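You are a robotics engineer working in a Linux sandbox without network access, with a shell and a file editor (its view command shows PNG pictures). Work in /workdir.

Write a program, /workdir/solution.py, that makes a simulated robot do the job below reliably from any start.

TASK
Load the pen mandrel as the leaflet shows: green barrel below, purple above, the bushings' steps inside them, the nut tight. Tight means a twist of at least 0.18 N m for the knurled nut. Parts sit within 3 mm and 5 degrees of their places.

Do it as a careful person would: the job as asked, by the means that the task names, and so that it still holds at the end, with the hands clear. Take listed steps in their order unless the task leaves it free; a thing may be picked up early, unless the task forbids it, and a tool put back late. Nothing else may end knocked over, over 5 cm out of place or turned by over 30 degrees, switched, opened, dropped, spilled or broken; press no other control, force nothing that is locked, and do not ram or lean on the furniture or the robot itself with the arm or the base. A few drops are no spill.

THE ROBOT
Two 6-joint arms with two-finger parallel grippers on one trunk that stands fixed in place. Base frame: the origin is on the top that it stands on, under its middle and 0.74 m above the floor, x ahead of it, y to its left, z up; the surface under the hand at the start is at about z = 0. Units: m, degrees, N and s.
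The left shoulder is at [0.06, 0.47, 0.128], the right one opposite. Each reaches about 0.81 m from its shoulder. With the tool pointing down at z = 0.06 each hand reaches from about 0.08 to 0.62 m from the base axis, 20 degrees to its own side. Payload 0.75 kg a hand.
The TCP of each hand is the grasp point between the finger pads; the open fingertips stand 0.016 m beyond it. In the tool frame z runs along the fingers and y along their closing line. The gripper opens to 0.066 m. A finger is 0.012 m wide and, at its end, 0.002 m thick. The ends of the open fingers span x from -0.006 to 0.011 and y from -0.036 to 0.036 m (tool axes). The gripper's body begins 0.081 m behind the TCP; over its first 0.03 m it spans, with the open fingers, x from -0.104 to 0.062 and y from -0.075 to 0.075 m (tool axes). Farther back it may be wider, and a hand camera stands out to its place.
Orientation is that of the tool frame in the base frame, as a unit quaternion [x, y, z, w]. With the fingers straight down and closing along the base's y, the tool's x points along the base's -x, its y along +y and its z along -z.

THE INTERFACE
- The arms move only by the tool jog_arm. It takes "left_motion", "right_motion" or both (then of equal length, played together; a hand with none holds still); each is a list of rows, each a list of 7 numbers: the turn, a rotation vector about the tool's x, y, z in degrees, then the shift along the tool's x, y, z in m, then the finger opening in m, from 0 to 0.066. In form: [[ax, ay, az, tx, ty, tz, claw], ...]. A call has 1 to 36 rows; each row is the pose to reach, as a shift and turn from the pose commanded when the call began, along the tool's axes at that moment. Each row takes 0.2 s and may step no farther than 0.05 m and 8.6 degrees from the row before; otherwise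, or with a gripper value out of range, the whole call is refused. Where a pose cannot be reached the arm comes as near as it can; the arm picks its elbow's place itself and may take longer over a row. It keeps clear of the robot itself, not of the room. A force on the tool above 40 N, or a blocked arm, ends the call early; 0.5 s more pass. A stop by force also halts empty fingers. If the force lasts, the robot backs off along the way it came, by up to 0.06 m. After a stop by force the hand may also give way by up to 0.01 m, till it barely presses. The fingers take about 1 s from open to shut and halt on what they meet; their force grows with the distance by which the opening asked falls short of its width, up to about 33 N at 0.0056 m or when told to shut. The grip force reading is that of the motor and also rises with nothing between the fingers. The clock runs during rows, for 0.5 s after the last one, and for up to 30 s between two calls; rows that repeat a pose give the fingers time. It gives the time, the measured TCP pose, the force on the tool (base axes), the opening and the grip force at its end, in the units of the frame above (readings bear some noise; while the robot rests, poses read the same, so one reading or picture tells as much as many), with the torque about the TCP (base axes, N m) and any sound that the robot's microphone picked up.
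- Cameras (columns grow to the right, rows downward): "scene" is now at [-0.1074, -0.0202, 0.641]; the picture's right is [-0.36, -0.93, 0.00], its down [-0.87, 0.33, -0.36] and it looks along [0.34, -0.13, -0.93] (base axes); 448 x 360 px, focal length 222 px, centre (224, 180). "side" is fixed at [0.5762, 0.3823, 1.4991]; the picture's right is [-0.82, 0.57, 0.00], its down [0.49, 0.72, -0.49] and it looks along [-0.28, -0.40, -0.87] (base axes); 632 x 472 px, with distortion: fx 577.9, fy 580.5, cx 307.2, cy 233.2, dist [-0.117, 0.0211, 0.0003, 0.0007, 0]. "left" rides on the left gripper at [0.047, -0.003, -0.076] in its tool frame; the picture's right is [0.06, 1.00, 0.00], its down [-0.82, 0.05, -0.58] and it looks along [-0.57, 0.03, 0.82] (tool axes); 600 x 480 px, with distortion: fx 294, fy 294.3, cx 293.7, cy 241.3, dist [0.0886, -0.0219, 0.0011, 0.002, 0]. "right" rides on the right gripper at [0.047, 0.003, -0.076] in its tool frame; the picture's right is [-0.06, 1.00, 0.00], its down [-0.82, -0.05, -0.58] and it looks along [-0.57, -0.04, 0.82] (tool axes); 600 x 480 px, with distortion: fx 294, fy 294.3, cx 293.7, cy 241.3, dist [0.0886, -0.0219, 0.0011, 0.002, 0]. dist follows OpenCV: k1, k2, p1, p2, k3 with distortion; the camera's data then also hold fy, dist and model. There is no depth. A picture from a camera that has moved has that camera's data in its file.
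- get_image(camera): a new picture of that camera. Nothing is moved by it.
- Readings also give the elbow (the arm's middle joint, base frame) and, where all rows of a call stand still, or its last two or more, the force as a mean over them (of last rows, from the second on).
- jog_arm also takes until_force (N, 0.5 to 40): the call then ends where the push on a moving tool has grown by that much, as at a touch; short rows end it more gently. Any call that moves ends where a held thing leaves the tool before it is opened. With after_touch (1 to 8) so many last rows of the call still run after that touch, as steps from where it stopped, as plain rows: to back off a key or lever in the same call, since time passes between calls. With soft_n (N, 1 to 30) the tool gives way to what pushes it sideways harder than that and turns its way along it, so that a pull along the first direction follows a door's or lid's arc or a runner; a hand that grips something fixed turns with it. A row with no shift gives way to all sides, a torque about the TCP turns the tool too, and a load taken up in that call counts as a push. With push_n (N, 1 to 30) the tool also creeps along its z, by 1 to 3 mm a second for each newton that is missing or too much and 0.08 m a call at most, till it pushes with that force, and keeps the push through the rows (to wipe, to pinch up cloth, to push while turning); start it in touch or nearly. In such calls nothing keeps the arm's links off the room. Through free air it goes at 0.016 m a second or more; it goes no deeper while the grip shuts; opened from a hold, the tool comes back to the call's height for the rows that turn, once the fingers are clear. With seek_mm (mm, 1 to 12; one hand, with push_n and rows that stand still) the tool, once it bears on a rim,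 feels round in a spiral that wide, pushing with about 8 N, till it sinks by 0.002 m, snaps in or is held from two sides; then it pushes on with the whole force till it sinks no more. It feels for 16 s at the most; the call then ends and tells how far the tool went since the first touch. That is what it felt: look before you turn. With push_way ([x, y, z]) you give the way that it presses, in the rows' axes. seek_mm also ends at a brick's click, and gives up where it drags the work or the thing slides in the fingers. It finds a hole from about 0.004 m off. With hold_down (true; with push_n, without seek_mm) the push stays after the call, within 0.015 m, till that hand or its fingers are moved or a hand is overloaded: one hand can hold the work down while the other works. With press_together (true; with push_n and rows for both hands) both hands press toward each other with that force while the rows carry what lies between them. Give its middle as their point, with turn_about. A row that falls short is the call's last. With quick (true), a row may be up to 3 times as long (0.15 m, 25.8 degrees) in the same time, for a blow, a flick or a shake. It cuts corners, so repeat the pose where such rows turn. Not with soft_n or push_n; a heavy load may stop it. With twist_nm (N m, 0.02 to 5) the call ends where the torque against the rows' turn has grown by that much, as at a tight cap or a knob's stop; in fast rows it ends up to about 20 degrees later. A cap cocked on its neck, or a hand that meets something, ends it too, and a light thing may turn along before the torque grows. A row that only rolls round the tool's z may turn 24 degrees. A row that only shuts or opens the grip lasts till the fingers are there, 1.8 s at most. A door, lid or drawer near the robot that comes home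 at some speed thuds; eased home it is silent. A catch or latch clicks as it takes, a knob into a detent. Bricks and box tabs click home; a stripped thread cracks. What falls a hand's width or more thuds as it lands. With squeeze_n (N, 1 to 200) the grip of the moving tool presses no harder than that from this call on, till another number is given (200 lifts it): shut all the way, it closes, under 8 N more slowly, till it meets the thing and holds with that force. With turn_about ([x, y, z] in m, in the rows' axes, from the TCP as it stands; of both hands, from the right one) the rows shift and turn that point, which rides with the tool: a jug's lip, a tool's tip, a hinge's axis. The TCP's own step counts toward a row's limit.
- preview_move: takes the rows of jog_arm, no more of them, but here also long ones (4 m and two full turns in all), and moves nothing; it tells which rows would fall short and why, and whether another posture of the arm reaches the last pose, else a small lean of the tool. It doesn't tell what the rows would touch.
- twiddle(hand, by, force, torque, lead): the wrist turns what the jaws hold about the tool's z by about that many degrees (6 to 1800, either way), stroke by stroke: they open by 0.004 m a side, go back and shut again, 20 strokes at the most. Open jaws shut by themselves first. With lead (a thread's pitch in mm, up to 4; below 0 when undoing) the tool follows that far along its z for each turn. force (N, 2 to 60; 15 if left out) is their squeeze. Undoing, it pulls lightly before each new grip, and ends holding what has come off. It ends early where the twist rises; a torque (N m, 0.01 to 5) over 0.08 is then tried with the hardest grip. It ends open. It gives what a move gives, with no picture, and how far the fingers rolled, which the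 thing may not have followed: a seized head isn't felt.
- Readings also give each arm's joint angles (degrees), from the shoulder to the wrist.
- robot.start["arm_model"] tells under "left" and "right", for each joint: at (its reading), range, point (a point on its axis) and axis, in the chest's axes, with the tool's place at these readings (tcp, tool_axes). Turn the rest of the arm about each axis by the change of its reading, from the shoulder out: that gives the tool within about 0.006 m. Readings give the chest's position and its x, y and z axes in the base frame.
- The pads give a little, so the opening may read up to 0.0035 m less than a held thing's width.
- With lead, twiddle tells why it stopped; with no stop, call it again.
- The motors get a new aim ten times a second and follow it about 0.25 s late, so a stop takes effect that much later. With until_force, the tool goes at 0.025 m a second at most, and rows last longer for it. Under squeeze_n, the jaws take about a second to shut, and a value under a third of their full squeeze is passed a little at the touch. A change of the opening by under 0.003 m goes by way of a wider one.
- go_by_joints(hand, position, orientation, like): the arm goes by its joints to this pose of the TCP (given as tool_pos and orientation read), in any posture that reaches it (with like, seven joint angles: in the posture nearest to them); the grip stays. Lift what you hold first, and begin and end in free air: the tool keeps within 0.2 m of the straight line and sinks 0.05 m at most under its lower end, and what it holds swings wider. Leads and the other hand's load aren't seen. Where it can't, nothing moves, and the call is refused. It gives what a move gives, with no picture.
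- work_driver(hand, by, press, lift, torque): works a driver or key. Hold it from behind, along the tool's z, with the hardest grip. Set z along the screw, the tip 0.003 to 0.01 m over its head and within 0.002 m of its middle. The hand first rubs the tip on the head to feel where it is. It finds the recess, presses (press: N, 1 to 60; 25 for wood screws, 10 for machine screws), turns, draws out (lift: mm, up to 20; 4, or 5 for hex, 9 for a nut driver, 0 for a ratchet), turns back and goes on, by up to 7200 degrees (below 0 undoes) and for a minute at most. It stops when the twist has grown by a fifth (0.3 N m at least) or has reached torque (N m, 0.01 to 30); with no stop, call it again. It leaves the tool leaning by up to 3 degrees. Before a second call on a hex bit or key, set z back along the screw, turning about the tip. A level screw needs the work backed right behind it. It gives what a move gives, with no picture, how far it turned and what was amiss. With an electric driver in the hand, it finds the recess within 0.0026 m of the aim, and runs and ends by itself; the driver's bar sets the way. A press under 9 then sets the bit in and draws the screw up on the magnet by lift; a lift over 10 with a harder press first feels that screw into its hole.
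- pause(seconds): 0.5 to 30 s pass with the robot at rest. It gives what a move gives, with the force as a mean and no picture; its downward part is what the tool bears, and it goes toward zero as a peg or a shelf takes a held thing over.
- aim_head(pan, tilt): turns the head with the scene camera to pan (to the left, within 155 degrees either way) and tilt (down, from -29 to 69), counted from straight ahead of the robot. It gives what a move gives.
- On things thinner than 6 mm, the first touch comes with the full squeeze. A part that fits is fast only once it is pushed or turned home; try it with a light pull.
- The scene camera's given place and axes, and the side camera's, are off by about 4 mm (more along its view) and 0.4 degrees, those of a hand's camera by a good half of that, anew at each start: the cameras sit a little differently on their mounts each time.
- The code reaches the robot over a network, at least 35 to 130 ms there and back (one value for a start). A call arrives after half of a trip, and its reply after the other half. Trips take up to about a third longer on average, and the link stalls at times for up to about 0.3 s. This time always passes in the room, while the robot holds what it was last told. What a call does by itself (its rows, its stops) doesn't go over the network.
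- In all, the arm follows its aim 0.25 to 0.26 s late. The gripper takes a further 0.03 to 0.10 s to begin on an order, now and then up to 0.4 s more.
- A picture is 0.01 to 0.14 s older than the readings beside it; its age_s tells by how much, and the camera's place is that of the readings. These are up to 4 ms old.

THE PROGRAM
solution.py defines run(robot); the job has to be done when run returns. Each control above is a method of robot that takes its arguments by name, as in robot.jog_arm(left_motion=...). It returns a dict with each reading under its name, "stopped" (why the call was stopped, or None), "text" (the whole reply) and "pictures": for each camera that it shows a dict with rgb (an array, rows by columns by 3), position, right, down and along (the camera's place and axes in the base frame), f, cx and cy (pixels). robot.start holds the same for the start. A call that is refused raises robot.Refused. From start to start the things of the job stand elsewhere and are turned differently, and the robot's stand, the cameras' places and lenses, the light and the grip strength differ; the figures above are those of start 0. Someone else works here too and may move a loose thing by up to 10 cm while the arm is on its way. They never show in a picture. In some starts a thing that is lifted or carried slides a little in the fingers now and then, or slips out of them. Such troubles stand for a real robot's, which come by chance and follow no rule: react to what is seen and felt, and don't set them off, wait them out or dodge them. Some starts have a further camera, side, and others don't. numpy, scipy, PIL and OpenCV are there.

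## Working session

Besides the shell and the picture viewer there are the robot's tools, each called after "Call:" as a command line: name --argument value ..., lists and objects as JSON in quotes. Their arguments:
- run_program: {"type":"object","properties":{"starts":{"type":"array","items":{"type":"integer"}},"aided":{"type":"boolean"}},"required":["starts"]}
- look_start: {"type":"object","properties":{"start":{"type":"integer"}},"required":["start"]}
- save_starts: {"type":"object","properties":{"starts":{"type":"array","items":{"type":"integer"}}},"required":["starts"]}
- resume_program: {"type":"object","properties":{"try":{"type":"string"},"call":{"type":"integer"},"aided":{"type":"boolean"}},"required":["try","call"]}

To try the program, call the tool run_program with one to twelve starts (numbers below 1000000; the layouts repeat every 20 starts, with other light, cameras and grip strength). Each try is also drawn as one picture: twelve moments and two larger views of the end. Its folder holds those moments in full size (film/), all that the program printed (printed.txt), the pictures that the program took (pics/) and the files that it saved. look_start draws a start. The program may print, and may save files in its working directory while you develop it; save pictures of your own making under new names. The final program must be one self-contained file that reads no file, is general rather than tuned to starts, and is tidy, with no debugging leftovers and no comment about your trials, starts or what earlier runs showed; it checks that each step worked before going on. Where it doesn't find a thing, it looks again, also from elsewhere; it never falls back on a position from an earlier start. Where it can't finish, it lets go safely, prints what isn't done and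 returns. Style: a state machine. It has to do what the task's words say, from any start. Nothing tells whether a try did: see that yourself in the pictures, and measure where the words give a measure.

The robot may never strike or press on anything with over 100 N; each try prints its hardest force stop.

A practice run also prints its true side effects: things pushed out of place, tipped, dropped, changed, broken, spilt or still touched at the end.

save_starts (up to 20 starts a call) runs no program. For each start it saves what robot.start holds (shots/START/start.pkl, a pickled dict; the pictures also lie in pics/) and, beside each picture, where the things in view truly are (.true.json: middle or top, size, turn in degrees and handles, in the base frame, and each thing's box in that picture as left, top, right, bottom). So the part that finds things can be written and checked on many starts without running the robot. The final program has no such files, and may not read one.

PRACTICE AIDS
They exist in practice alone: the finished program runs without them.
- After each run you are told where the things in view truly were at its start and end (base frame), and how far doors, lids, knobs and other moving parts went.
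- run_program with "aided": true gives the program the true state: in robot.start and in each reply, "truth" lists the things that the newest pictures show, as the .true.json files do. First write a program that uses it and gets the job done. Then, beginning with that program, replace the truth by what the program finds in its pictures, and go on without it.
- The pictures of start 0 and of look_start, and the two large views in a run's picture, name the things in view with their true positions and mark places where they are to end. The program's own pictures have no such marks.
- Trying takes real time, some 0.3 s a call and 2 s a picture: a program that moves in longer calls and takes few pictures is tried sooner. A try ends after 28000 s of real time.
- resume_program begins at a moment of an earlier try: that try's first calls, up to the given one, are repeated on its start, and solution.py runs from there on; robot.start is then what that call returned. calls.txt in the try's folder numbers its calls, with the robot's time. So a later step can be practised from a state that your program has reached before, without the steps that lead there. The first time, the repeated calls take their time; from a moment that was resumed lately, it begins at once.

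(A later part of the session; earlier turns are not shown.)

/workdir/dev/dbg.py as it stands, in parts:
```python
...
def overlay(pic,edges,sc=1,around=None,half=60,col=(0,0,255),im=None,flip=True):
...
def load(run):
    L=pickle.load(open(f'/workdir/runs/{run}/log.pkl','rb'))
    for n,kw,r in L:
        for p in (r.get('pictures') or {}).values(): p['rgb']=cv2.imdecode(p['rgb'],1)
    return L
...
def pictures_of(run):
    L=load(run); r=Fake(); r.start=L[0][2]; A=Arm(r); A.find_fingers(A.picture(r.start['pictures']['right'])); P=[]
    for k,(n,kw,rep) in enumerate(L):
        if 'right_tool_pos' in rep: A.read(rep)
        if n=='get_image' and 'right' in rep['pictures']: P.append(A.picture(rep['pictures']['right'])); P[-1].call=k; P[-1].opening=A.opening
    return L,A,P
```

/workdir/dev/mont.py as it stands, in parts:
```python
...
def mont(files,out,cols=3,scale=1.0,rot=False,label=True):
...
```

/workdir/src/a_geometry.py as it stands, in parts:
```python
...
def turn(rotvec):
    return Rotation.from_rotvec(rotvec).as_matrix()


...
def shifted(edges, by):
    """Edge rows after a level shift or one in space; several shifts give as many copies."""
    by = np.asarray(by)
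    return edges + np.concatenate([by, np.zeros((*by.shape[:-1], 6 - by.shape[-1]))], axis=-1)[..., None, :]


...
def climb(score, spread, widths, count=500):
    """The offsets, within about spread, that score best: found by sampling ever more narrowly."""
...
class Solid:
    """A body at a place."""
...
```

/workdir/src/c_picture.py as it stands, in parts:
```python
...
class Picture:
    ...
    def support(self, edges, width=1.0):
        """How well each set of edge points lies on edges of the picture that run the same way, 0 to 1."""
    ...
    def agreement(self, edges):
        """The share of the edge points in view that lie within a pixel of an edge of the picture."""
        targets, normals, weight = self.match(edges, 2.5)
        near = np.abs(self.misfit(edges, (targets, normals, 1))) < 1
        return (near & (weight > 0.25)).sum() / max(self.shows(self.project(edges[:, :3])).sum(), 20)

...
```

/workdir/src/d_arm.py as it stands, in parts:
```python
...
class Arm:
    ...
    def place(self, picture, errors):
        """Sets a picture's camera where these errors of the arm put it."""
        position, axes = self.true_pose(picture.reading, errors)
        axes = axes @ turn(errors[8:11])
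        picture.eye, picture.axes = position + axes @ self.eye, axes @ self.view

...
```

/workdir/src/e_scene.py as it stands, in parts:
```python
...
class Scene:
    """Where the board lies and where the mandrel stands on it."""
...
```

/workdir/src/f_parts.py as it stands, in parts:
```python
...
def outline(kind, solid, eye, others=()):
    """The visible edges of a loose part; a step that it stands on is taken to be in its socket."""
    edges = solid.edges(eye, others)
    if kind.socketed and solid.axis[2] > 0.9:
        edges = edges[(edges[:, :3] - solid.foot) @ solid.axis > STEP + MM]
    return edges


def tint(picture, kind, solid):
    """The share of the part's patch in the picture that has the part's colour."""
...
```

```bash
cd /workdir && cat src/e_scene.py src/f_parts.py dev/dbg.py dev/logwrap.py dev/t13.py dev/mont.py
```

```text
# ---------------------------------------------------------------- the board and the stand

@dataclass
class Scene:
    """Where the board lies and where the mandrel stands on it."""
    board: np.ndarray
    yaw: float
    foot: np.ndarray

    def changed(self, by):
        return Scene(self.board + [*by[:2], 0], self.yaw + np.degrees(by[2]), self.foot + [*by[3:5], 0])

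    def stand(self):
        solids, foot = [], self.foot
        for body in (DISC, COLLAR, SHAFT, THREAD):
            solids.append(Solid(body, foot))
            foot = solids[-1].top
        return solids

    def ground(self, point):
        """The height of the board, the mat or the table under a point."""
        along, across = (abs((point - self.board) @ heading(self.yaw + quarter)) for quarter in (0, 90))
        if max(along, across) < MAT_WIDTH / 2:
            return MAT_TOP
        return BOARD_TOP if along < BOARD_LENGTH / 2 and across < BOARD_WIDTH / 2 else 0.0

    def board_edges(self, eye):
        edges = np.vstack([slab_edges(self.board, self.yaw, BOARD_LENGTH, BOARD_WIDTH, 0, BOARD_TOP, eye, 0.012),
                           slab_edges(self.board, self.yaw, MAT_WIDTH, MAT_WIDTH, BOARD_TOP, MAT_TOP, eye, 0.005)])
        return unhidden(edges, eye, self.stand()[:1])

    def stand_edges(self, eye, others=()):
        solids = self.stand()
        return np.vstack([solid.edges(eye, [*solids[1:], *others]) for solid in solids])

    def edges(self, eye):
        return np.vstack([self.board_edges(eye), self.stand_edges(eye)])


def find_disc(picture):
    """The feet of all teal patches that have the size and the outline of the mandrel's base, best first."""
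    teal = ndimage.binary_opening((picture.red < -0.16) & (np.abs(picture.blue) < 0.2))
    found = []
    for pixel, area in picture.blobs(teal, 150):
        middle = picture.on_plane(pixel, MAT_TOP + DISC.length * 0.7)
        if middle is None or not 0.3 < area / (np.pi * (DISC.radius * picture.scale(middle)) ** 2) < 1.8:
            continue
        foot = at_height(middle, MAT_TOP)
        edges = Solid(DISC, foot).edges(picture.eye)
        shift = climb(lambda trials, width: picture.support(shifted(edges, trials), width),
                      np.full(2, 8 * MM), (3, 2, 1), 240)
        found.append((picture.support(shifted(edges, shift)), foot + [*shift, 0]))
    return [foot for merit, foot in sorted(found, key=lambda item: -item[0])]


def find_scene(picture):
    """The mandrel on its board, as a picture from afar shows them; None if it doesn't."""
    for foot in find_disc(picture):
        shifts = grid(0.03, 0.006)
        trials = []
        for yaw in range(0, 180, 2):
            edges = Scene(foot, yaw, foot).board_edges(picture.eye)
            merit = picture.support(shifted(edges, shifts), 1.5)
            trials.append((merit.max(), yaw, tuple(shifts[merit.argmax()])))
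        merit, yaw, shift = max(trials)
        if merit > 0.33:
            return Scene(foot + [*shift, 0], yaw, foot)
    return None


def align(picture, edges_from, spread):
    """Moves a picture's camera, within about spread, till the given edges lie on the picture's."""
    edges = edges_from(picture.eye)
    edges = edges[(np.abs(picture.project(edges[:, :3]) - picture.size / 2) < picture.size * 0.6).all(axis=1)]
    widths = np.geomspace(max(2, spread[0] * picture.focal[0] * 0.8), 1.5, 10)
    by = climb(lambda trials, width: picture.support(moved(edges, trials, picture.eye), width), spread, widths)
    for reach in (4, 3, 2):
        matches = picture.match(moved(edges, by, picture.eye), reach)
        by = least_squares(lambda x: np.append(tamed(picture.misfit(moved(edges, x, picture.eye), matches), reach / 4),
                                               x / spread), by, x_scale=spread).x
    back = turn(-by[:3])
    picture.eye, picture.axes = picture.eye - back @ by[3:], back @ picture.axes


def calibrate(arm, scene, pictures):
    """Fits the arm's errors and the scene to pictures whose cameras have been aligned with it."""
    views = []
    for picture in pictures:
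        board, stand = scene.board_edges(picture.eye), scene.stand_edges(picture.eye)
        views.append((picture, board, stand, picture.match(np.vstack([board, stand]), 2.5)))
    spread = np.append(arm.ERRORS, [0.02, 0.02, 0.1, 0.02, 0.02])

    def misfit(x):
        errors, (bx, by, spin, sx, sy) = x[:-5], x[-5:]
        rows = [x / spread]
        for picture, board, stand, matches in views:
            arm.place(picture, errors)
            edges = np.vstack([moved(board, [0, 0, spin, bx, by, 0], scene.board), stand + [sx, sy, 0, 0, 0, 0]])
            rows.append(0.3 * tamed(picture.misfit(edges, matches), 2))
        return np.concatenate(rows)

    x = least_squares(misfit, np.append(arm.errors, np.zeros(5)), x_scale=spread, ftol=1e-4).x
    arm.errors = x[:-5]
    for picture in pictures:
        arm.place(picture, arm.errors)
    return scene.changed(x[-5:])


# ---------------------------------------------------------------- the parts

def outline(kind, solid, eye, others=()):
    """The visible edges of a loose part; a step that it stands on is taken to be in its socket."""
    edges = solid.edges(eye, others)
    if kind.socketed and solid.axis[2] > 0.9:
        edges = edges[(edges[:, :3] - solid.foot) @ solid.axis > STEP + MM]
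    return edges


def tint(picture, kind, solid):
    """The share of the part's patch in the picture that has the part's colour."""
    across = unit(np.cross(solid.axis, picture.eye - solid.foot))
    points = np.array([solid.foot + solid.axis * solid.body.length * height + across * solid.body.radius * side
                       for height in np.linspace(0.4, 1, 7) for side in np.linspace(-0.8, 0.8, 7)])
    pixels = picture.project(points)
    pixels = np.round(pixels[picture.shows(pixels)]).astype(int)
    values = (plane[pixels[:, 1], pixels[:, 0]] for plane in (picture.red, picture.blue, picture.light))
    return COLOURS[kind.colour](*values).sum() / max(len(pixels), 20)


def in_view(picture, solid):
    return picture.shows(picture.project(np.array([solid.foot, solid.middle, solid.top]))).all()


def spots(picture, scene):
    """Places where the picture shows a small patch in a part's colour: (colour, point)."""
    found = []
    for colour, test in COLOURS.items():
        mask = ndimage.binary_closing(test(picture.red, picture.blue, picture.light), iterations=2)
        for pixel, area in picture.blobs(ndimage.binary_opening(mask), 12):
            point = picture.on_plane(pixel, BOARD_TOP + 0.016)
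            if point is not None and 25 < area / (picture.scale(point) * MM) ** 2 < 2500:
                found.append((colour, pixel))
    return found
import sys,glob,pickle
sys.path.insert(0,'/workdir/dev')
src=''.join(open(f).read() for f in sorted(glob.glob('/workdir/src/*.py')))
exec(compile(src,'src','exec'),globals())
from mont import mont
np.set_printoptions(precision=4, suppress=True, linewidth=200)
def overlay(pic,edges,sc=1,around=None,half=60,col=(0,0,255),im=None,flip=True):
    if im is None:
        im=cv2.resize((255*(pic.rgb[...,::-1]/255.)**.75).astype(np.uint8),None,fx=sc,fy=sc,interpolation=cv2.INTER_CUBIC)
    uv=pic.project(edges[:,:3]); ok=pic.shows(uv)
    for u in (uv[ok]+.5)*sc-.5: cv2.circle(im,(int(round(u[0]*16)),int(round(u[1]*16))),10 if sc<2 else 16,col,-1,cv2.LINE_AA,4)
    if around is not None:
        c=(np.clip(pic.project(around),half,pic.size-half)*sc).astype(int); h=half*sc
        im=im[c[1]-h:c[1]+h,c[0]-h:c[0]+h]
    return im[::-1,::-1].copy() if flip else im
def load(run):
    L=pickle.load(open(f'/workdir/runs/{run}/log.pkl','rb'))
    for n,kw,r in L:
        for p in (r.get('pictures') or {}).values(): p['rgb']=cv2.imdecode(p['rgb'],1)
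    return L
def scatter(x,y,c=None,W=300,H=240,title=''):
    im=np.full((H,W,3),255,np.uint8); x=np.asarray(x);y=np.asarray(y); mx=abs(x).max()*1.1+1e-9; my=abs(y).max()*1.1+1e-9
    cv2.line(im,(0,H//2),(W,H//2),(200,)*3); cv2.line(im,(W//2,0),(W//2,H),(200,)*3); cv2.rectangle(im,(0,0),(W-1,H-1),(0,0,0))
    for i in range(len(x)):
        k=0 if c is None else float(np.clip(c[i],-1,1))
        cv2.circle(im,(int(W/2*(1+x[i]/mx)),int(H/2*(1-y[i]/my))),3,(int(255*max(-k,0)),int(200*(1-abs(k))),int(255*max(k,0))),-1,cv2.LINE_AA)
    cv2.putText(im,f'{title} x{mx:.2f} y{my:.2f}',(3,14),0,.45,(0,0,0)); return im
class Fake: pass
def pictures_of(run):
    L=load(run); r=Fake(); r.start=L[0][2]; A=Arm(r); A.find_fingers(A.picture(r.start['pictures']['right'])); P=[]
    for k,(n,kw,rep) in enumerate(L):
        if 'right_tool_pos' in rep: A.read(rep)
        if n=='get_image' and 'right' in rep['pictures']: P.append(A.picture(rep['pictures']['right'])); P[-1].call=k; P[-1].opening=A.opening
    return L,A,P


# ---- dev logging
import pickle as _pickle
class _Log:
    def __init__(s, robot, replay=None):
        s._r = robot; s.Refused = robot.Refused; s.start = robot.start; s.calls = []; s.replay = replay or []
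        if replay: s.start = replay.pop(0)[2]
        s.calls.append(('start', {}, s._pack(s.start)))
    @staticmethod
    def _pack(r):
        r = dict(r)
        if r.get('pictures'):
            r['pictures'] = {c: dict(p, rgb=cv2.imencode('.png', p['rgb'])[1]) for c, p in r['pictures'].items() if c in ('right', 'scene')}
        return r
    def __getattr__(s, name):
        def call(**kw):
            if s.replay:
                n, _, r = s.replay.pop(0)
                assert n == name, (n, name)
            else:
                try: r = getattr(s._r, name)(**kw)
                except s.Refused as e:
                    s.calls.append((name, kw, dict(refused=str(e)))); raise
            s.calls.append((name, kw, s._pack(r)))
            if 'refused' in r: raise s.Refused(r['refused'])
            return r
        return call
def _load(path):
    L = _pickle.load(open(path, 'rb'))
    for n, kw, r in L:
        for p in (r.get('pictures') or {}).values(): p['rgb'] = cv2.imdecode(p['rgb'], 1)
    return L
_run = run
_LOG = None
def run(robot):
    global _LOG
    _LOG = _Log(robot, _load(_RESUME[0])[:_RESUME[1] + 1] if _RESUME else None)
    try: _run(_LOG)
    finally: _pickle.dump(_LOG.calls, open('log.pkl', 'wb'))
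_RESUME = None
from dbg import *
import time
for s in map(int,sys.argv[1:]):
    L,A,P=pictures_of(f'008_start{s}'); sc=find_scene(Picture(L[0][2]['pictures']['scene'])); used=[]; t=time.time()
    for k in (1,0,2,3,8,9,11):
        p=P[k]; A.place(p,A.errors)
        align(p,sc.edges,np.r_[np.full(3,np.radians(3 if not used else 1.5)),np.full(3,.008 if not used else .004)])
        g=p.agreement(sc.edges(p.eye)); used.append(p)
        sc=calibrate(A,sc,used); print('  ',k,round(g,2),np.round([q.agreement(sc.edges(q.eye)) for q in used],2))
    sc=calibrate(A,sc,used)
    print(s,np.degrees(A.errors).round(2),sc,round(time.time()-t))
    ims=[]
    for k,p in enumerate(P):
        A.place(p,A.errors); e0,a0=p.eye,p.axes; ims.append(overlay(p,sc.edges(p.eye))); g0=p.agreement(sc.edges(p.eye))
        align(p,sc.edges,np.r_[np.full(3,np.radians(.5)),np.full(3,.002)])
        tcp=e0+a0@A.view.T@(-A.eye); tcp2=p.eye+p.axes@A.view.T@(-A.eye)
        print('    ',k,np.degrees(rotvec(p.axes@a0.T)).round(2),((tcp2-tcp)*1e3).round(1),round(g0,2),round(p.agreement(sc.edges(p.eye)),2))
    mont(ims,f'/workdir/view/c{s}.png',4,.8)
    pickle.dump((A.errors,sc.board,sc.yaw,sc.foot),open(f'/workdir/dev/cal{s}.pkl','wb'))
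import sys,cv2,numpy as np
def mont(files,out,cols=3,scale=1.0,rot=False,label=True):
    ims=[]
    for f in files:
        im=cv2.imread(f) if isinstance(f,str) else f
        if rot: im=im[::-1,::-1].copy()
        im=cv2.resize(im,None,fx=scale,fy=scale,interpolation=cv2.INTER_CUBIC if scale>1 else cv2.INTER_AREA)
        if label and isinstance(f,str): cv2.putText(im,f.split('/')[-1][:-4],(3,14),0,0.5,(0,255,255),1)
        ims.append(im)
    H=max(i.shape[0] for i in ims);W=max(i.shape[1] for i in ims)
    rows=(len(ims)+cols-1)//cols
    o=np.zeros((rows*H,cols*W,3),np.uint8)
    for k,i in enumerate(ims): o[k//cols*H:k//cols*H+i.shape[0],k%cols*W:k%cols*W+i.shape[1]]=i
    cv2.imwrite(out,o)
if __name__=='__main__':
    mont(sys.argv[5:],sys.argv[1],int(sys.argv[2]),float(sys.argv[3]),sys.argv[4]=='r')
```

```bash
cd /workdir && cat dev/e7.py dev/hand.py dev/e5.py; ls view | tail -50; cat > dev/t16.py <<'E'
from dbg import *
s=int(sys.argv[1])
L,A,P=pictures_of(f'008_start{s}')
mont([ (255*(p.rgb[::-1,::-1,::-1]/255.)**.75).astype(np.uint8) for p in P],'/workdir/view/a.png',4,.8)
E
cd dev && python t16.py 1
```

```text
def run(robot):
    log=[]
    A=Hand(robot,'right',log)
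    pic=lambda: robot.get_image(camera='right')
    def ok(p,R):
        d=A.cR.T@(np.array(p)-A.cp); w=Rot.from_matrix(A.cR.T@R).as_rotvec(degrees=True)
        t=robot.preview_move(right_motion=[[float(x) for x in (*w,*d,.045)]])['text']
        return 'every row is in reach' in t
    A.move([0.3,-0.45,0.29],step=.045)
    rod=np.array([.2,-.23,0])
    for yaw in (-20,60,140):
        A.move(rod+[0,0,.29],tool_R(yaw),step=.045,astep=8); pic()
    A.move([.2,-.08,.29],tool_R(40),step=.045,astep=8); A.move([.2,-.07,.17],tool_R(0),step=.045,astep=8); pic()
    for x,y,z in ((.165,0,.085),(.165,-.06,.085),(.165,-.12,.08),(.235,-.09,.095)):
        A.move([x,y,z],tool_R(np.degrees(np.arctan2(y+.47,x-.06))),step=.03); pic()
    A.move([.2,-.1,.28],tool_R(60),step=.045)
    A.move(rod+[0,0,.275],tool_R(60),step=.045); pic()
    rs=np.random.default_rng(int(robot.start['pictures']['scene']['f']*100))
    for i in range(16):
        A.move(rod+[0,0,.275]+rs.normal(size=3)*.004,rv(rs.normal(size=3)*.015)@tool_R(60))
    h=np.array([.5,.866,0])
    A.move(rod-.03*h+[0,0,.28],tool_R(60,55),astep=8); 
    for z in (.19,.10):
        A.move(rod-.03*h+[0,0,z],tool_R(60,55)); pic()
    A.move(rod-.03*h+[0,0,.28],tool_R(60,55),step=.045)
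    A.move([.2,-.39,.28],tool_R(0),step=.045,astep=8); A.move([.2,-.39,.17],step=.045); pic()
    for yaw in (-90,-60,-30,0,34,60,90,120,150):
        print(yaw,[l for l in (0,-5,-10,-15,-20) if ok([.167,-.398,.028],tool_R(yaw,l))] if robot.start['head pan, tilt'][0]==-28.7 else '')
    for x,y,z in ((.165,-.34,.08),(.235,-.37,.1),(.165,-.4,.08),(.2,-.46,.08)):
        A.move([x,y,z],tool_R(np.degrees(np.arctan2(y+.47,x-.06))),step=.03); pic()
import numpy as np, cv2, pickle
from scipy.spatial.transform import Rotation as Rot
np.set_printoptions(precision=4, suppress=True, linewidth=200)
def rv(w): return Rot.from_rotvec(w).as_matrix()
def tool_R(yaw, tilt=0, roll=0):
    return Rot.from_euler('ZYZ',[yaw,180-tilt,roll],degrees=True).as_matrix()
class Hand:
    def __init__(s,robot,side,log,off=np.zeros(6)):
        s.robot=robot; s.side=side; s.log=log; s.off=np.radians(off); s.claw=.066
        m=robot.start['arm_model'][side] if 'arm_model' in robot.start else pickle.load(open('/workdir/shots/0/start.pkl','rb'))['arm_model'][side]
        k=[0,1,3,4,5,6]; s.k=k; s.at=np.radians(m['at'])[k]; s.ax=np.array(m['axis'])[k]; s.pt=np.array(m['point'])[k]+robot.start['chest position']
        s.read(robot.start); s.cp=s.p.copy(); s.cR=s.R.copy()
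    def read(s,r):
        s.last=r; n=s.side+'_'
        p=np.array(r[n+'tool_pos']); R=Rot.from_quat(r[n+'orientation']).as_matrix()
        s.f=np.array(r[n+'ft_force']); s.q=np.radians(r[n+'joint angles'])[s.k]; s.w=r[n+'opening']; s.g=r[n+'grasp_force']
        A=np.eye(3); t=np.zeros(3); e=np.zeros(6)
        for i in range(6):
            a=A@s.ax[i]; o=A@s.pt[i]+t; e+=s.off[i]*np.r_[a,np.cross(a,p-o)]
            Ri=rv(s.ax[i]*(s.q[i]-s.at[i])); t=t+A@(s.pt[i]-Ri@s.pt[i]); A=A@Ri
        s.p=p+e[3:]; s.R=rv(e[:3])@R; s.Rread=R
    def move(s,p,R=None,claw=None,step=0.03,astep=7,hold=0,say='',**kw):
        R=s.cR if R is None else R
        if claw is not None: s.claw=claw
        p=np.array(p,float)
        while True:
            Rc=s.Rread@s.R.T@s.cR
            d=Rc.T@(p-s.cp); w=Rot.from_matrix(s.cR.T@R).as_rotvec(degrees=True)
            n=int(max(1,np.ceil(np.linalg.norm(d)/step),np.ceil(np.linalg.norm(w)/astep)))
            m=min(n,36-hold)
            rows=[[*(w*k/n),*(d*k/n),s.claw] for k in range(1,m+1)]
            rows+=[rows[-1]]*hold
            r=s.robot.jog_arm(**{s.side+'_motion':[[float(x) for x in q] for q in rows]},**kw)
            s.cp=s.cp+Rc@(d*m/n); s.cR=s.cR@Rot.from_rotvec(w*m/n,degrees=True).as_matrix()
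            s.read(r)
            s.log.append(dict(kind='move',side=s.side,p=s.p,R=s.R,r={k:v for k,v in r.items() if k!='pictures'}))
            short='out of reach' in r['text']
            if short or r['stopped']: s.cp=s.p.copy(); s.cR=s.R.copy(); break
            if m==n: break
        if say: s.say(say,p,R)
        return r
    def say(s,tag,p=None,R=None):
        r=s.last; p=s.cp if p is None else p; R=s.cR if R is None else R
        x=[a for a in r['text'].split('\n') if not a.startswith(('time','left_','right_','chest','head','right joints','left joints'))]
        print(tag,'t',r['time'],'p',s.p,'err',((s.p-p)*1000).round(1),'rot',Rot.from_matrix(s.R@R.T).as_rotvec(degrees=True).round(1),'f',s.f,'w',s.w,s.g,x or '')
    def settle(s,p,R=None,tol=(.0005,.0005,.001),n=10,say=''):
        p=np.array(p,float); R=s.cR if R is None else R
        for i in range(n):
            if (abs(s.p-p)<tol).all() and Rot.from_matrix(s.R@R.T).magnitude()<.012: break
            s.cp=s.p.copy(); s.cR=s.R.copy(); s.move(p,R)
        s.cp=p.copy(); s.cR=R.copy()
        if say: s.say(f'{say}({i})')
def snap(robot,cam,name,log):
    r=robot.get_image(camera=cam)
    p=r['pictures'][cam]
    cv2.imwrite(name+'.png',p['rgb'][...,::-1])
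    log.append(dict(kind='pic',name=name,cam=cam,pic=p,r={k:v for k,v in r.items() if k!='pictures'}))
    return r
def tell(r,*names):
    for t in r.get('truth',[]):
        if any(n in t['name'] for n in names): print('    truth',t['name'],t['centre'],'tilt',t.get('tilt'),t.get('foot_top_z'),'yaw',t.get('yaw'))
def run(robot):
    log=[]
    A=Hand(robot,'right',log,[.2,.08,-.14,-1.11,-.13,-3.8]); L=Hand(robot,'left',log)
    def look(n,*names,left=False):
        r=snap(robot,'right',n+'_r',log)
        if left: r=snap(robot,'left',n+'_l',log)
        for t in r.get('truth',[]):
            if abs(t['centre'][0]-.2)<.03 and abs(t['centre'][1]+.23)<.03 and 'board' not in t['name']: print('    truth',t['name'],t['centre'],'tilt',t.get('tilt'),t.get('foot_top_z'),'yaw',t.get('yaw'))
    L.move([0.3,0.3,0.25],tool_R(-60,30)); L.move([0.27,0.13,0.20],tool_R(-100,55),say='left')
    A.move([0.3,-0.47,0.3])
    J=[('spA',.165,-.34,.014,.034,.05),('ebA',.165,-.4,.014,.034,.07),('green',.235,-.37,.014,.050,.083),('dbl',.165,0,.016,.043,.129),('purple',.235,-.09,.014,.045,.149),('ebB',.165,-.06,.016,.043,.185),('spB',.165,-.12,.014,.034,.206),('nut',.2,-.46,.014,.034,.237)]
    for n,x,y,z0,zg,seat in J:
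        print('==',n)
        X=np.array([.003 if n!='nut' else .001,0,0]); part=np.array([x,y,0]); R=tool_R(np.degrees(np.arctan2(y+.47,x-.06))); g=part-R@X
        A.move(g+[0,0,.275],tool_R(np.degrees(np.arctan2(y+.47,x-.06)),10 if y>-.1 else 0),claw=.045)
        A.move(g+[0,0,zg+.04],R); A.settle(g+[0,0,zg+.04],R,tol=.0012)
        A.move(g+[0,0,zg],R,step=.01); A.settle(g+[0,0,zg],R,tol=.0008,say='down'); snap(robot,'right',n+'_pre',log)
        A.move(A.cp,claw=0,hold=6,say='grip',squeeze_n=12); snap(robot,'right',n+'_grip',log)
        hp=A.R.T@(part+[0,0,z0]-A.p)
        A.move(g+[0,0,.15]); A.move(g+[0,0,.3],tool_R(np.degrees(np.arctan2(y+.47,x-.06)),10 if y>-.1 else 0),say='lift')
        R=tool_R(60); rod=np.array([.2,-.23,.237]); g=rod-R@hp
        A.move(g+[0,0,.03],R); A.settle(g+[0,0,.03],R,tol=.0012,say='hover'); look(n+'_hover')
        A.move(g+[0,0,.004],step=.008); A.settle(g+[0,0,.004],R,tol=(.0007,.0007,.0015),say='near')
        if n=='nut': break
        A.move(g+[0,0,-.008],step=.003,say='in')
        A.move(g+[0,0,-.02],step=.004,say='in'); look(n+'_in')
        gz=g[2]-.237+seat
        if gz<.17:
            A.move([g[0],g[1],.19],step=.01,say='in',squeeze_n=4)
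            piv=np.array([hp[0],hp[1],.007]); c=A.cp+R@piv
            for k in range(1,8):
                Rk=tool_R(60,55*k/7); A.move(c-Rk@piv,Rk,astep=4,say='piv' if k%3==1 else '')
            look(n+'_piv',left=True)
            A.move(A.cp+[0,0,gz-.19+.006],step=.01,say='low'); look(n+'_low',left=True)
            A.move(A.cp,claw=.04,hold=5,say='open'); look(n+'_open')
            A.move(A.cp+[0,0,.27-A.cp[2]],say='up'); A.move(A.cp,R)
        else:
            A.move([g[0],g[1],gz+.004],step=.006,say='low'); look(n+'_low')
            A.move(A.cp,claw=.04,hold=5,say='open'); look(n+'_open')
            A.move([g[0],g[1],.275],say='up')
    look('end',left=True)
    pickle.dump(log,open('log.pkl','wb'))
a.png
b.png
c1.png
c14.png
c16.png
c2.png
c3.png
c6.png
scenes0.png
scenes1.png
```

View /workdir/view/a.png

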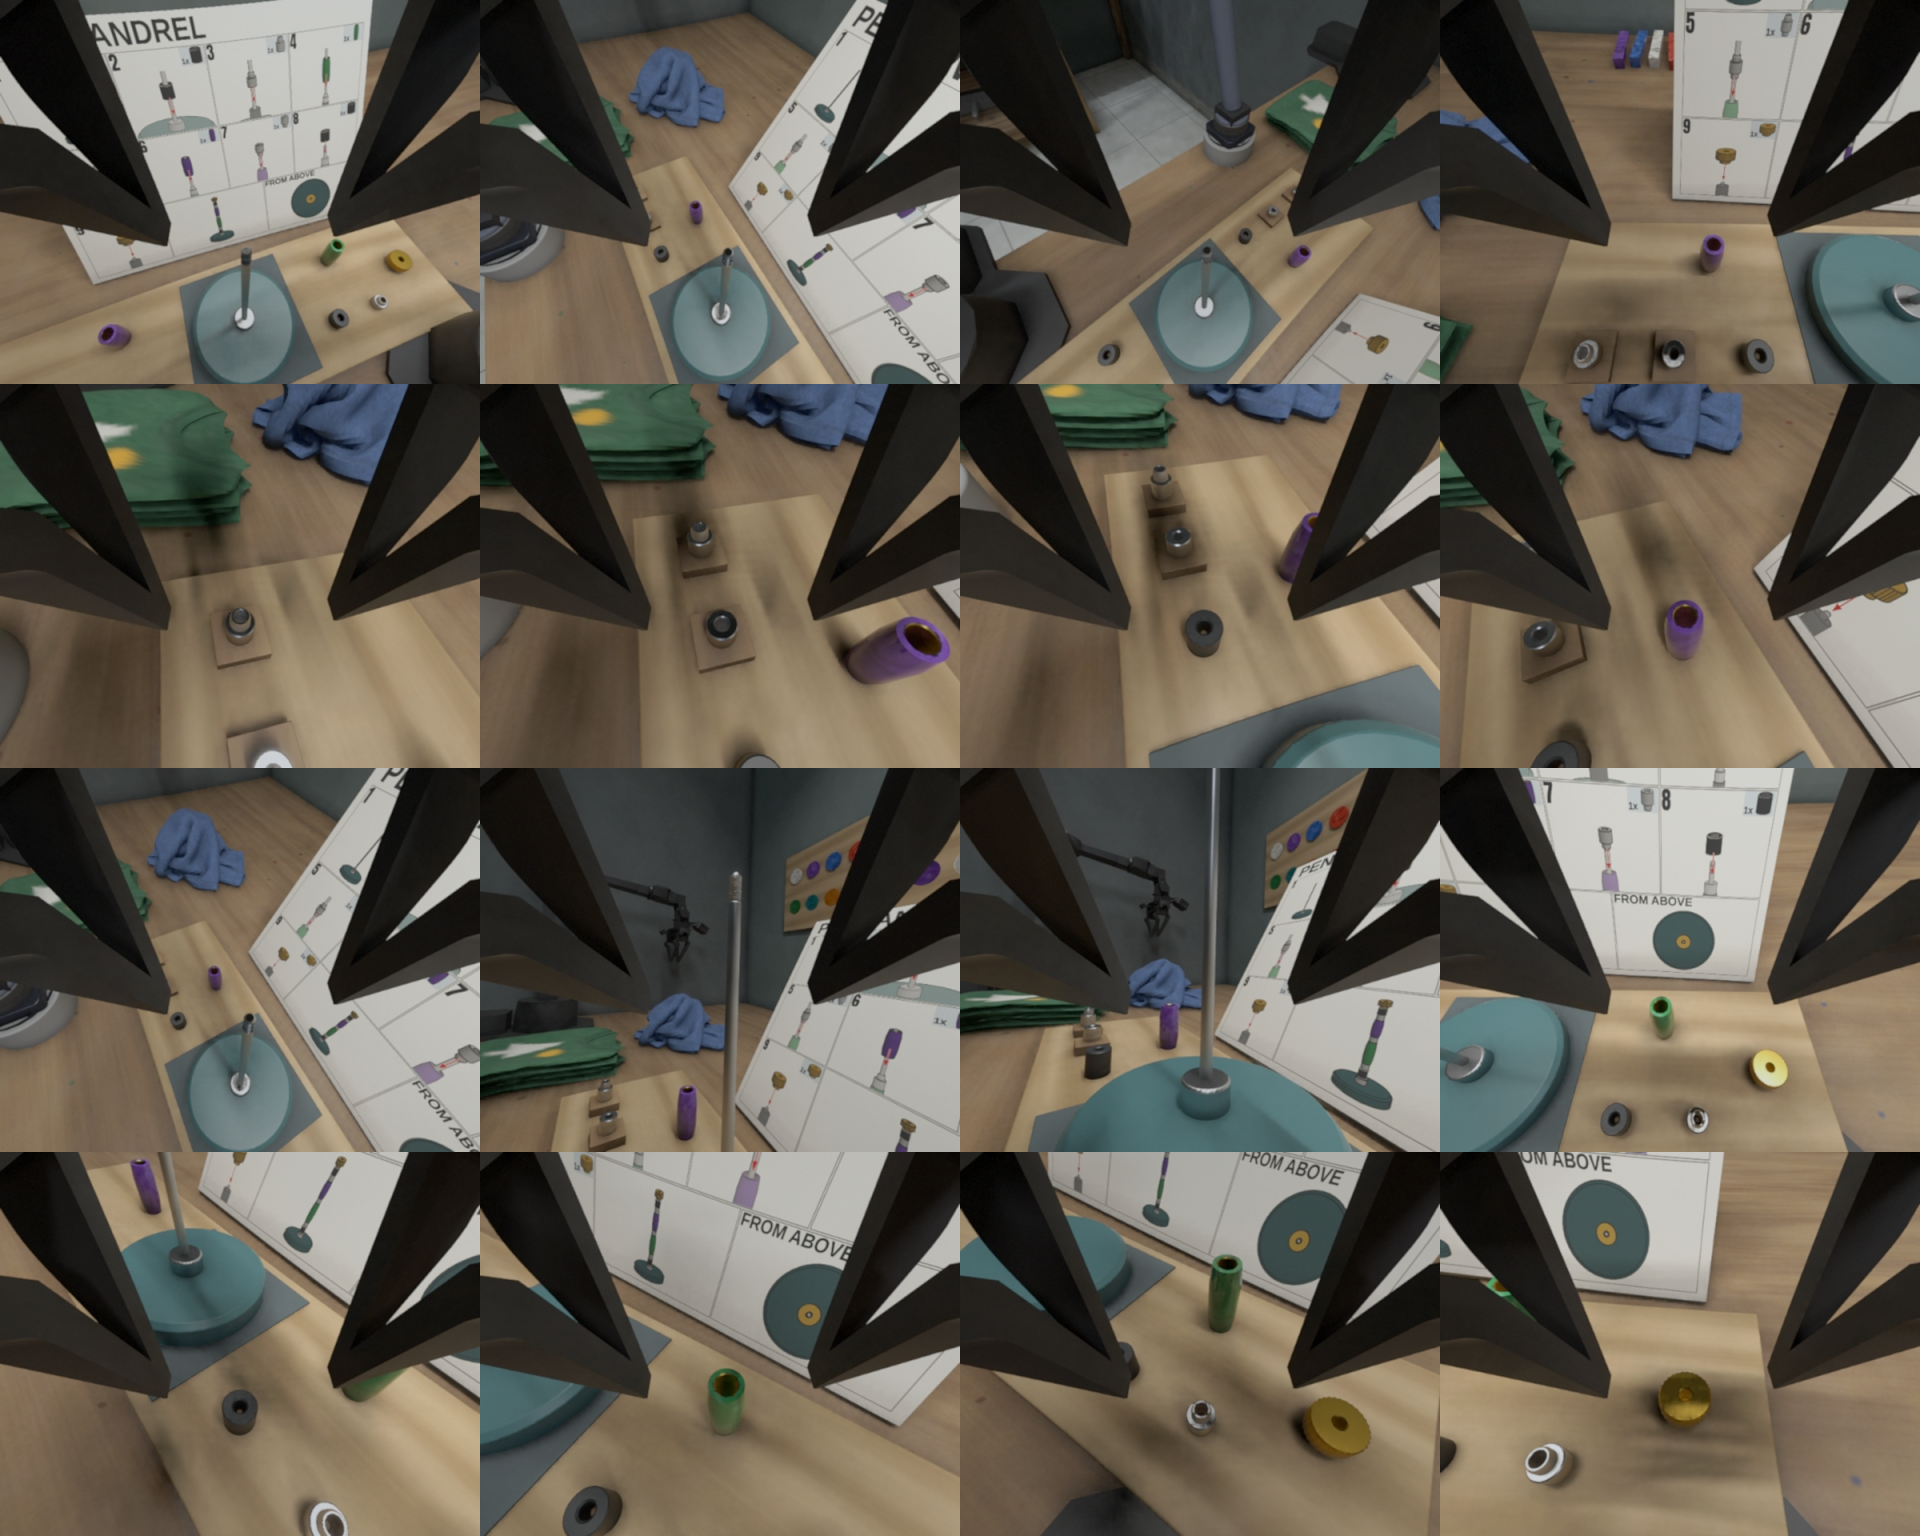

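```bash
cd /workdir && cat > dev/t17.py <<'E'
from dbg import *
import time
def prep(s):
    L,A,P=pictures_of(f'008_start{s}')
    A.errors,*sc=pickle.load(open(f'/workdir/dev/cal{s}.pkl','rb')); sc=Scene(*sc)
    for p in P: A.place(p,A.errors)
    return L,A,P,sc
TRUTH=[(SPACER,.165,-.34,4),(STEP_UP,.165,-.4,14),(GREEN,.235,-.37,13),(DOUBLE,.165,0,4),(PURPLE,.235,-.09,7),(STEP_DOWN,.165,-.06,5),(SPACER,.165,-.12,6),(NUT,.2,-.46,15)]
TRUTH[0]=(SPACER,.165,-.34,12)
if __name__=='__main__':
  ims=[]
  for s in map(int,sys.argv[1:]):
    L,A,P,sc=prep(s)
    for kind,x,y,k in TRUTH:
        p=P[k]
        R=turn([0,0,np.radians((sc.yaw-90+45)%90-45)])
        so=Solid(kind.body,sc.foot*[1,1,0]+R@[x-.2,y+.23,0]+[0,0,.016 if kind.socketed else .014])
        e=outline(kind,so,p.eye)
        by=climb(lambda t,w:p.support(shifted(e,t),w),np.array([.003,.003,.0015]),(5,4,3,2,1.5,1))
        so.foot=so.foot+by; e=outline(kind,so,p.eye)
        print(s,kind.name,(by*1e3).round(1),'sup %.2f agr %.2f tint %.2f'%(p.support(e),p.agreement(e),tint(p,kind,so)))
        ims.append(overlay(p,e,3,so.middle,40))
  mont(ims,'/workdir/view/a.png',8,1)
E
cd dev && python t17.py 1 2 3 6 14 16
```

```text
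1 black spacer [0.4 1.  1.5] sup 0.71 agr 0.68 tint 0.94
1 lower end bushing [0.8 0.6 1.1] sup 0.58 agr 0.61 tint 0.63
1 green barrel [ 2.7  1.1 -0.3] sup 0.47 agr 0.53 tint 0.76
1 double bushing [1.  1.8 1.1] sup 0.64 agr 0.66 tint 0.49
1 purple barrel [0.5 0.8 2.2] sup 0.63 agr 0.72 tint 0.80
1 upper end bushing [ 1.3  2.6 -0.1] sup 0.71 agr 0.68 tint 1.00
1 black spacer [0.3 1.3 1.5] sup 0.68 agr 0.59 tint 0.88
1 knurled nut [ 0.8 -0.6  0.9] sup 0.60 agr 0.67 tint 1.00
2 black spacer [-1.1 -0.9  1.9] sup 0.72 agr 0.70 tint 0.86
2 lower end bushing [-0.5 -0.2  0.4] sup 0.60 agr 0.76 tint 0.82
2 green barrel [1.3 0.1 0.1] sup 0.52 agr 0.53 tint 0.63
2 double bushing [0.8 0.3 2.1] sup 0.60 agr 0.71 tint 0.41
2 purple barrel [0.1 0.1 1.4] sup 0.63 agr 0.75 tint 0.69
2 upper end bushing [ 0.6  1.  -0.1] sup 0.72 agr 0.85 tint 1.00
2 black spacer [-0.6 -0.6  1.2] sup 0.69 agr 0.65 tint 0.88
2 knurled nut [-0.8 -1.   1.1] sup 0.65 agr 0.65 tint 1.00
3 black spacer [0.2 0.7 1.8] sup 0.74 agr 0.72 tint 0.84
3 lower end bushing [ 0.5  0.5 -0. ] sup 0.54 agr 0.69 tint 0.84
3 green barrel [ 2.5  0.9 -0.2] sup 0.50 agr 0.46 tint 0.82
3 double bushing [0.8 2.3 1.1] sup 0.67 agr 0.87 tint 0.47
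3 purple barrel [0.2 1.  2.1] sup 0.65 agr 0.80 tint 0.76
3 upper end bushing [ 0.8  2.6 -0. ] sup 0.71 agr 0.82 tint 1.00
3 black spacer [-0.1  1.3  1.8] sup 0.69 agr 0.69 tint 0.76
3 knurled nut [ 0.2 -0.7  1. ] sup 0.63 agr 0.69 tint 1.00
6 black spacer [-0.6  1.   1.7] sup 0.72 agr 0.73 tint 0.96
6 lower end bushing [-0.7  0.3  1.8] sup 0.61 agr 0.85 tint 0.80
6 green barrel [ 1.5  1.3 -0.1] sup 0.50 agr 0.44 tint 0.86
6 double bushing [-0.2  3.3  2. ] sup 0.63 agr 0.72 tint 0.86
6 purple barrel [-0.3  2.2  0.3] sup 0.55 agr 0.60 tint 0.82
6 upper end bushing [-0.1  4.4  0.1] sup 0.70 agr 0.79 tint 1.00
6 black spacer [-0.7  1.9  2.1] sup 0.71 agr 0.71 tint 0.96
6 knurled nut [-1.3 -0.6  1.2] sup 0.65 agr 0.54 tint 1.00
14 black spacer [-0.5  0.1  1.5] sup 0.73 agr 0.65 tint 0.84
14 lower end bushing [ 0.   0.1 -0.5] sup 0.48 agr 0.63 tint 0.82
14 green barrel [1.8 0.6 0. ] sup 0.53 agr 0.49 tint 0.67
14 double bushing [0.  1.  1.2] sup 0.67 agr 0.66 tint 0.27
14 purple barrel [-0.5  0.1  1.6] sup 0.66 agr 0.67 tint 0.69
14 upper end bushing [-0.1  1.7 -0.3] sup 0.75 agr 0.79 tint 1.00
14 black spacer [-0.3  0.9  1. ] sup 0.72 agr 0.66 tint 0.92
14 knurled nut [-0.5 -1.   0.7] sup 0.69 agr 0.71 tint 1.00
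16 black spacer [0.2 0.1 1.8] sup 0.71 agr 0.72 tint 0.94
16 lower end bushing [0.6 0.1 0.8] sup 0.57 agr 0.73 tint 0.88
16 green barrel [ 3.3  0.3 -1. ] sup 0.46 agr 0.36 tint 0.84
16 double bushing [0.9 1.3 1.3] sup 0.59 agr 0.67 tint 0.69
16 purple barrel [0.6 1.  1.5] sup 0.59 agr 0.56 tint 0.82
16 upper end bushing [ 0.8  2.3 -0.2] sup 0.58 agr 0.68 tint 1.00
16 black spacer [-0.1  0.5  1.8] sup 0.71 agr 0.71 tint 0.88
16 knurled nut [ 1.9 -0.9 -0.5] sup 0.57 agr 0.58 tint 1.00
```

View /workdir/view/a.png

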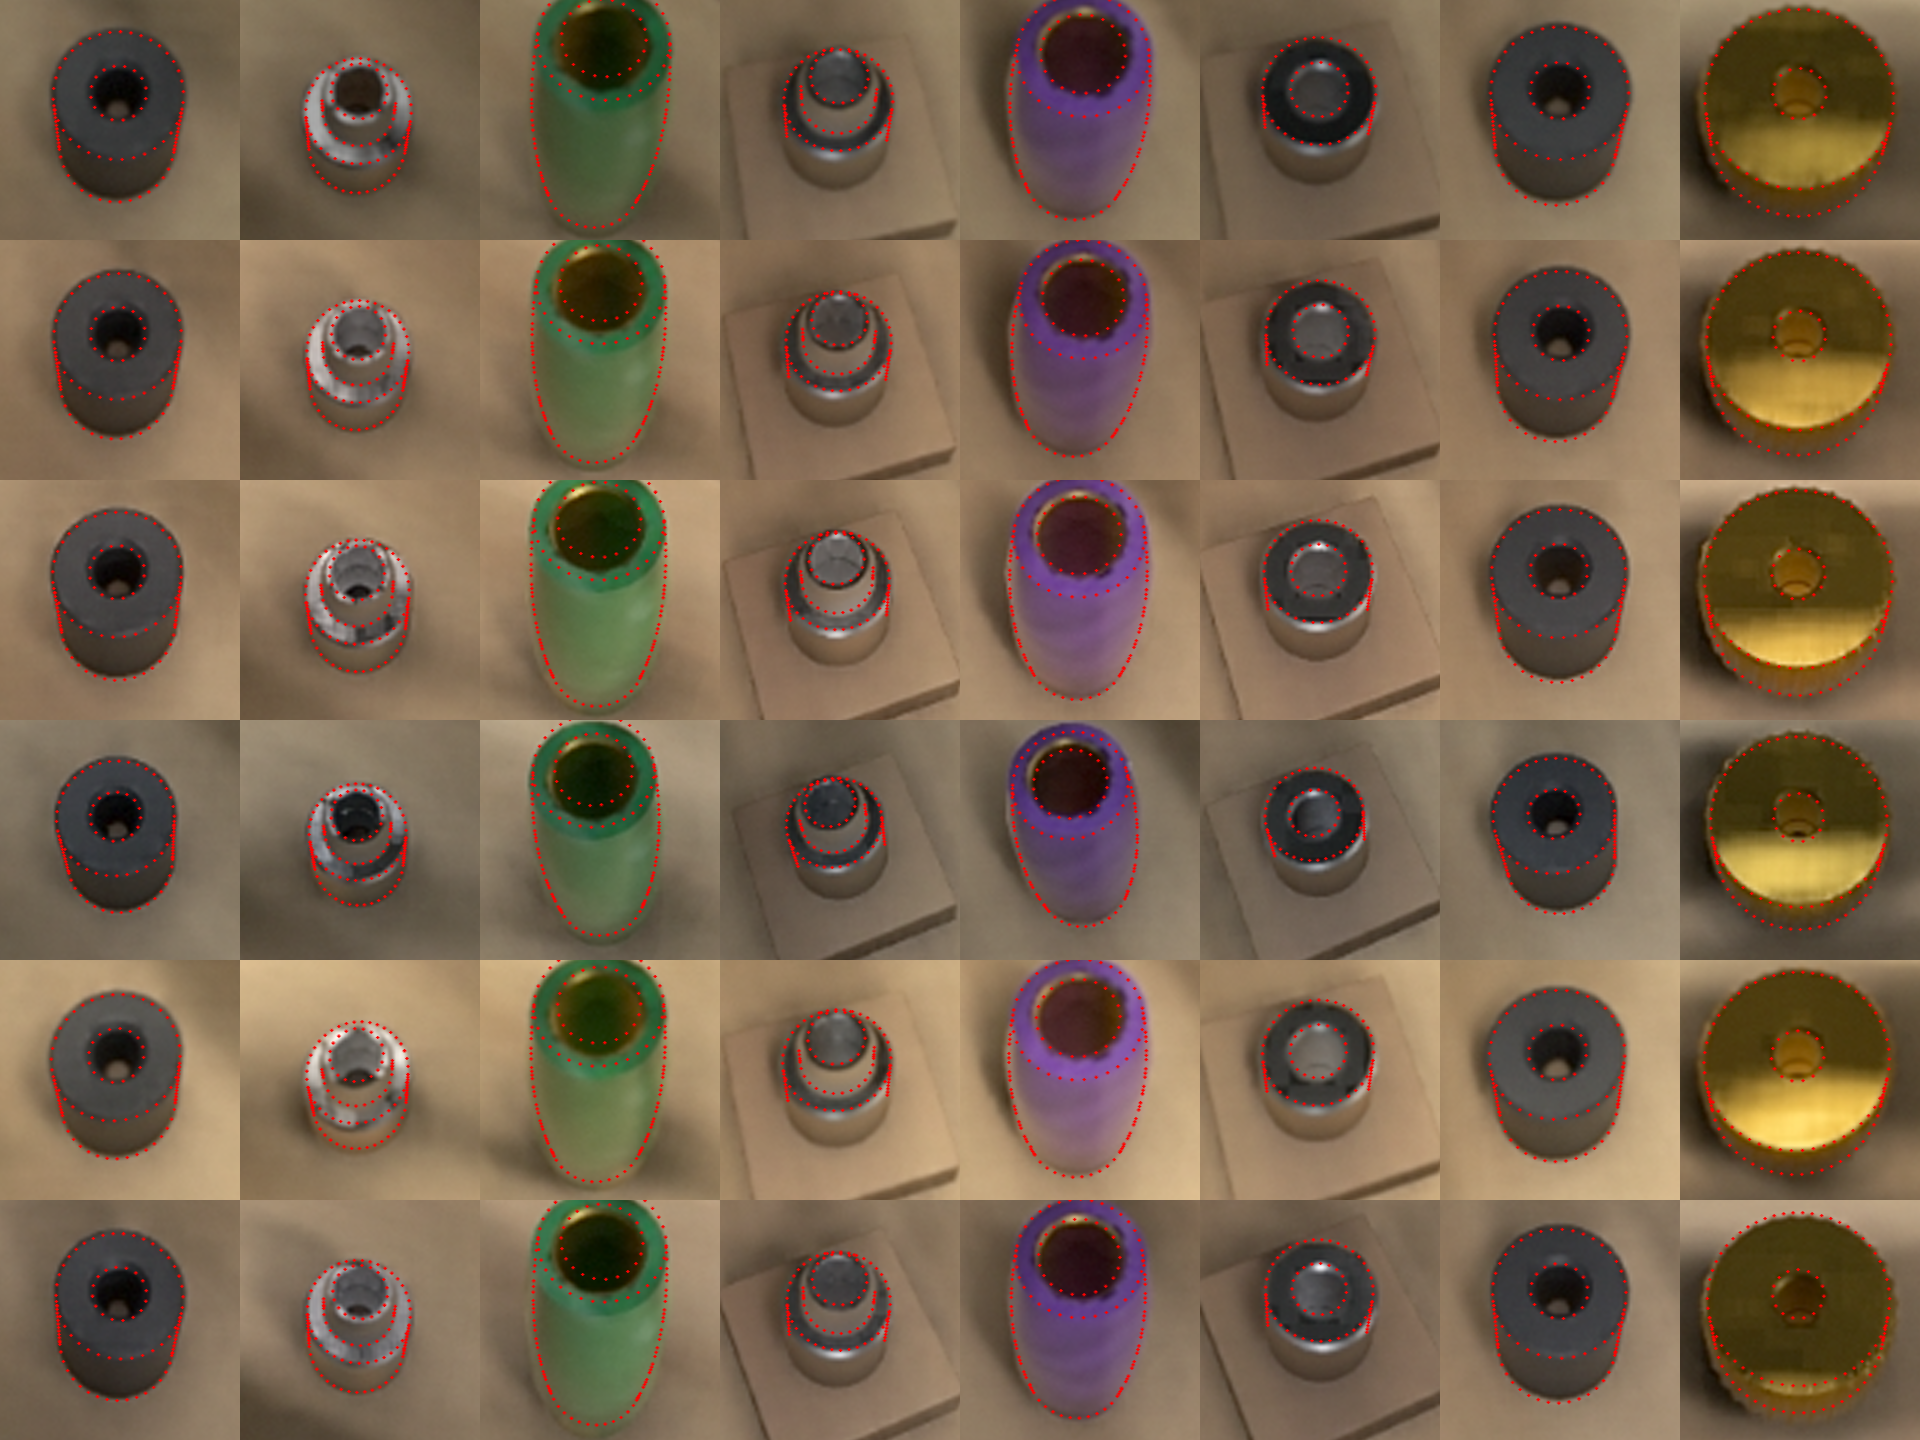

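```bash
cd /workdir && python - <<'E'
import json,glob
for f in ['shots/1/pics/000_scene.true.json']+glob.glob('shots/1/*.true.json')[:1]:
    try:
        d=json.load(open(f))
        for t in (d if isinstance(d,list) else d.get('things',d)):
            print(t)
        break
    except Exception as e: print(e)
E
cat > dev/t18.py <<'E'
from t17 import *
ims=[]
for s in (2,14):
  L,A,P,sc=prep(s)
  for kind,x,y,ks in ((GREEN,.235,-.37,(14,13,11)),(PURPLE,.235,-.09,(12,10,9,5))):
    for k in ks:
        p=P[k]
        R=turn([0,0,np.radians((sc.yaw-90+45)%90-45)])
        so=Solid(kind.body,sc.foot*[1,1,0]+R@[x-.2,y+.23,0]+[0,0,.014])
        e=outline(kind,so,p.eye)
        by=climb(lambda t,w:p.support(shifted(e,t),w),np.array([.003,.003,.0015]),(5,4,3,2,1.5,1))
        so.foot=so.foot+by; e=outline(kind,so,p.eye)
        print(s,kind.name,(by*1e3).round(1),'sup %.2f agr %.2f tint %.2f'%(p.support(e),p.agreement(e),tint(p,kind,so)))
        ims.append(overlay(p,e,3,so.middle,62))
mont(ims,'/workdir/view/a.png',5,1)
E
cd dev; python t18.py
```

```text
{'name': 'green pen barrel', 'centre': [0.235, -0.37, 0.041], 'size': [0.021, 0.02, 0.054], 'yaw': 90.0, 'tilt': 0, 'foot_top_z': [0.014, 0.068], 'box': [250, 171, 256, 182]}
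{'name': 'purple pen barrel', 'centre': [0.235, -0.09, 0.036], 'size': [0.021, 0.02, 0.044], 'yaw': 90.0, 'tilt': 0, 'foot_top_z': [0.014, 0.058], 'box': [193, 199, 199, 208]}
{'name': 'knurled nut', 'centre': [0.2, -0.46, 0.023], 'size': [0.028, 0.027, 0.018], 'yaw': -90.0, 'tilt': 0, 'foot_top_z': [0.014, 0.032], 'box': [269, 173, 276, 179]}
{'name': 'mandrel leaflet', 'centre': [0.404, -0.265, 0.133], 'size': [0.42, 0.193, 0.265], 'yaw': -93.0, 'tilt': 0, 'foot_top_z': [0.0, 0.265], 'box': [154, 101, 261, 196]}
{'name': 'blue t-shirt', 'centre': [0.342, 0.233, 0.031], 'corners': [[0.242, 0.283, 0.004], [0.393, 0.114, 0.01], [0.442, 0.187, 0.002], [0.272, 0.329, 0.007]], 'top_z': 0.109, 'box': [80, 194, 139, 251]}
{'name': 'mandrel stand', 'centre': [0.2, -0.23, 0.126], 'size': [0.12, 0.12, 0.221], 'yaw': -90.0, 'tilt': 0, 'foot_top_z': [0.016, 0.237], 'box': [216, 165, 244, 211]}
{'name': 'red t-shirt', 'centre': [0.668, -0.323, 0.031], 'corners': [[0.568, -0.277, 0.002], [0.738, -0.419, 0.007], [0.768, -0.373, 0.004], [0.617, -0.204, 0.01]], 'top_z': 0.109}
{'name': 'mandrel parts board', 'centre': [0.2, -0.23, 0.013], 'size': [0.56, 0.16, 0.025], 'yaw': -90.0, 'tilt': 0, 'foot_top_z': [0.0, 0.025], 'box': [161, 163, 287, 249]}
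{'name': 'folded green t-shirt', 'centre': [0.095, 0.195, 0.031], 'size': [0.189, 0.229, 0.021], 'yaw': -89.0, 'tilt': 0, 'foot_top_z': [0.021, 0.042], 'box': [97, 239, 168, 331]}
{'name': 'folded green t-shirt', 'centre': [0.105, 0.199, 0.01], 'size': [0.189, 0.229, 0.021], 'yaw': -91.0, 'tilt': 0, 'foot_top_z': [-0.002, 0.022]}
2 green barrel [ 0.1 -0.   0.7] sup 0.78 agr 0.90 tint 0.63
2 green barrel [1.3 0.1 0.1] sup 0.52 agr 0.53 tint 0.63
2 green barrel [ 1.4 -0.7  0.3] sup 0.60 agr 0.33 tint 0.63
2 purple barrel [0.3 1.1 1.3] sup 0.75 agr 0.84 tint 0.94
2 purple barrel [-0.8  1.   0.6] sup 0.62 agr 0.83 tint 0.92
2 purple barrel [0.3 0.  0.1] sup 0.74 agr 0.84 tint 0.92
2 purple barrel [ 0.5 -0.2  1.1] sup 0.69 agr 0.58 tint 0.71
14 green barrel [0.3 0.2 0.5] sup 0.81 agr 0.93 tint 0.59
14 green barrel [1.8 0.6 0. ] sup 0.53 agr 0.49 tint 0.67
14 green barrel [ 1.3 -0.5  0.3] sup 0.67 agr 0.47 tint 0.73
14 purple barrel [0.5 2.  2.4] sup 0.85 agr 0.97 tint 1.00
14 purple barrel [0.2 0.7 0.7] sup 0.63 agr 0.81 tint 0.92
14 purple barrel [0.2 0.2 0.3] sup 0.77 agr 0.80 tint 0.90
14 purple barrel [ 1.2  0.2 -0.2] sup 0.71 agr 0.56 tint 0.61
```

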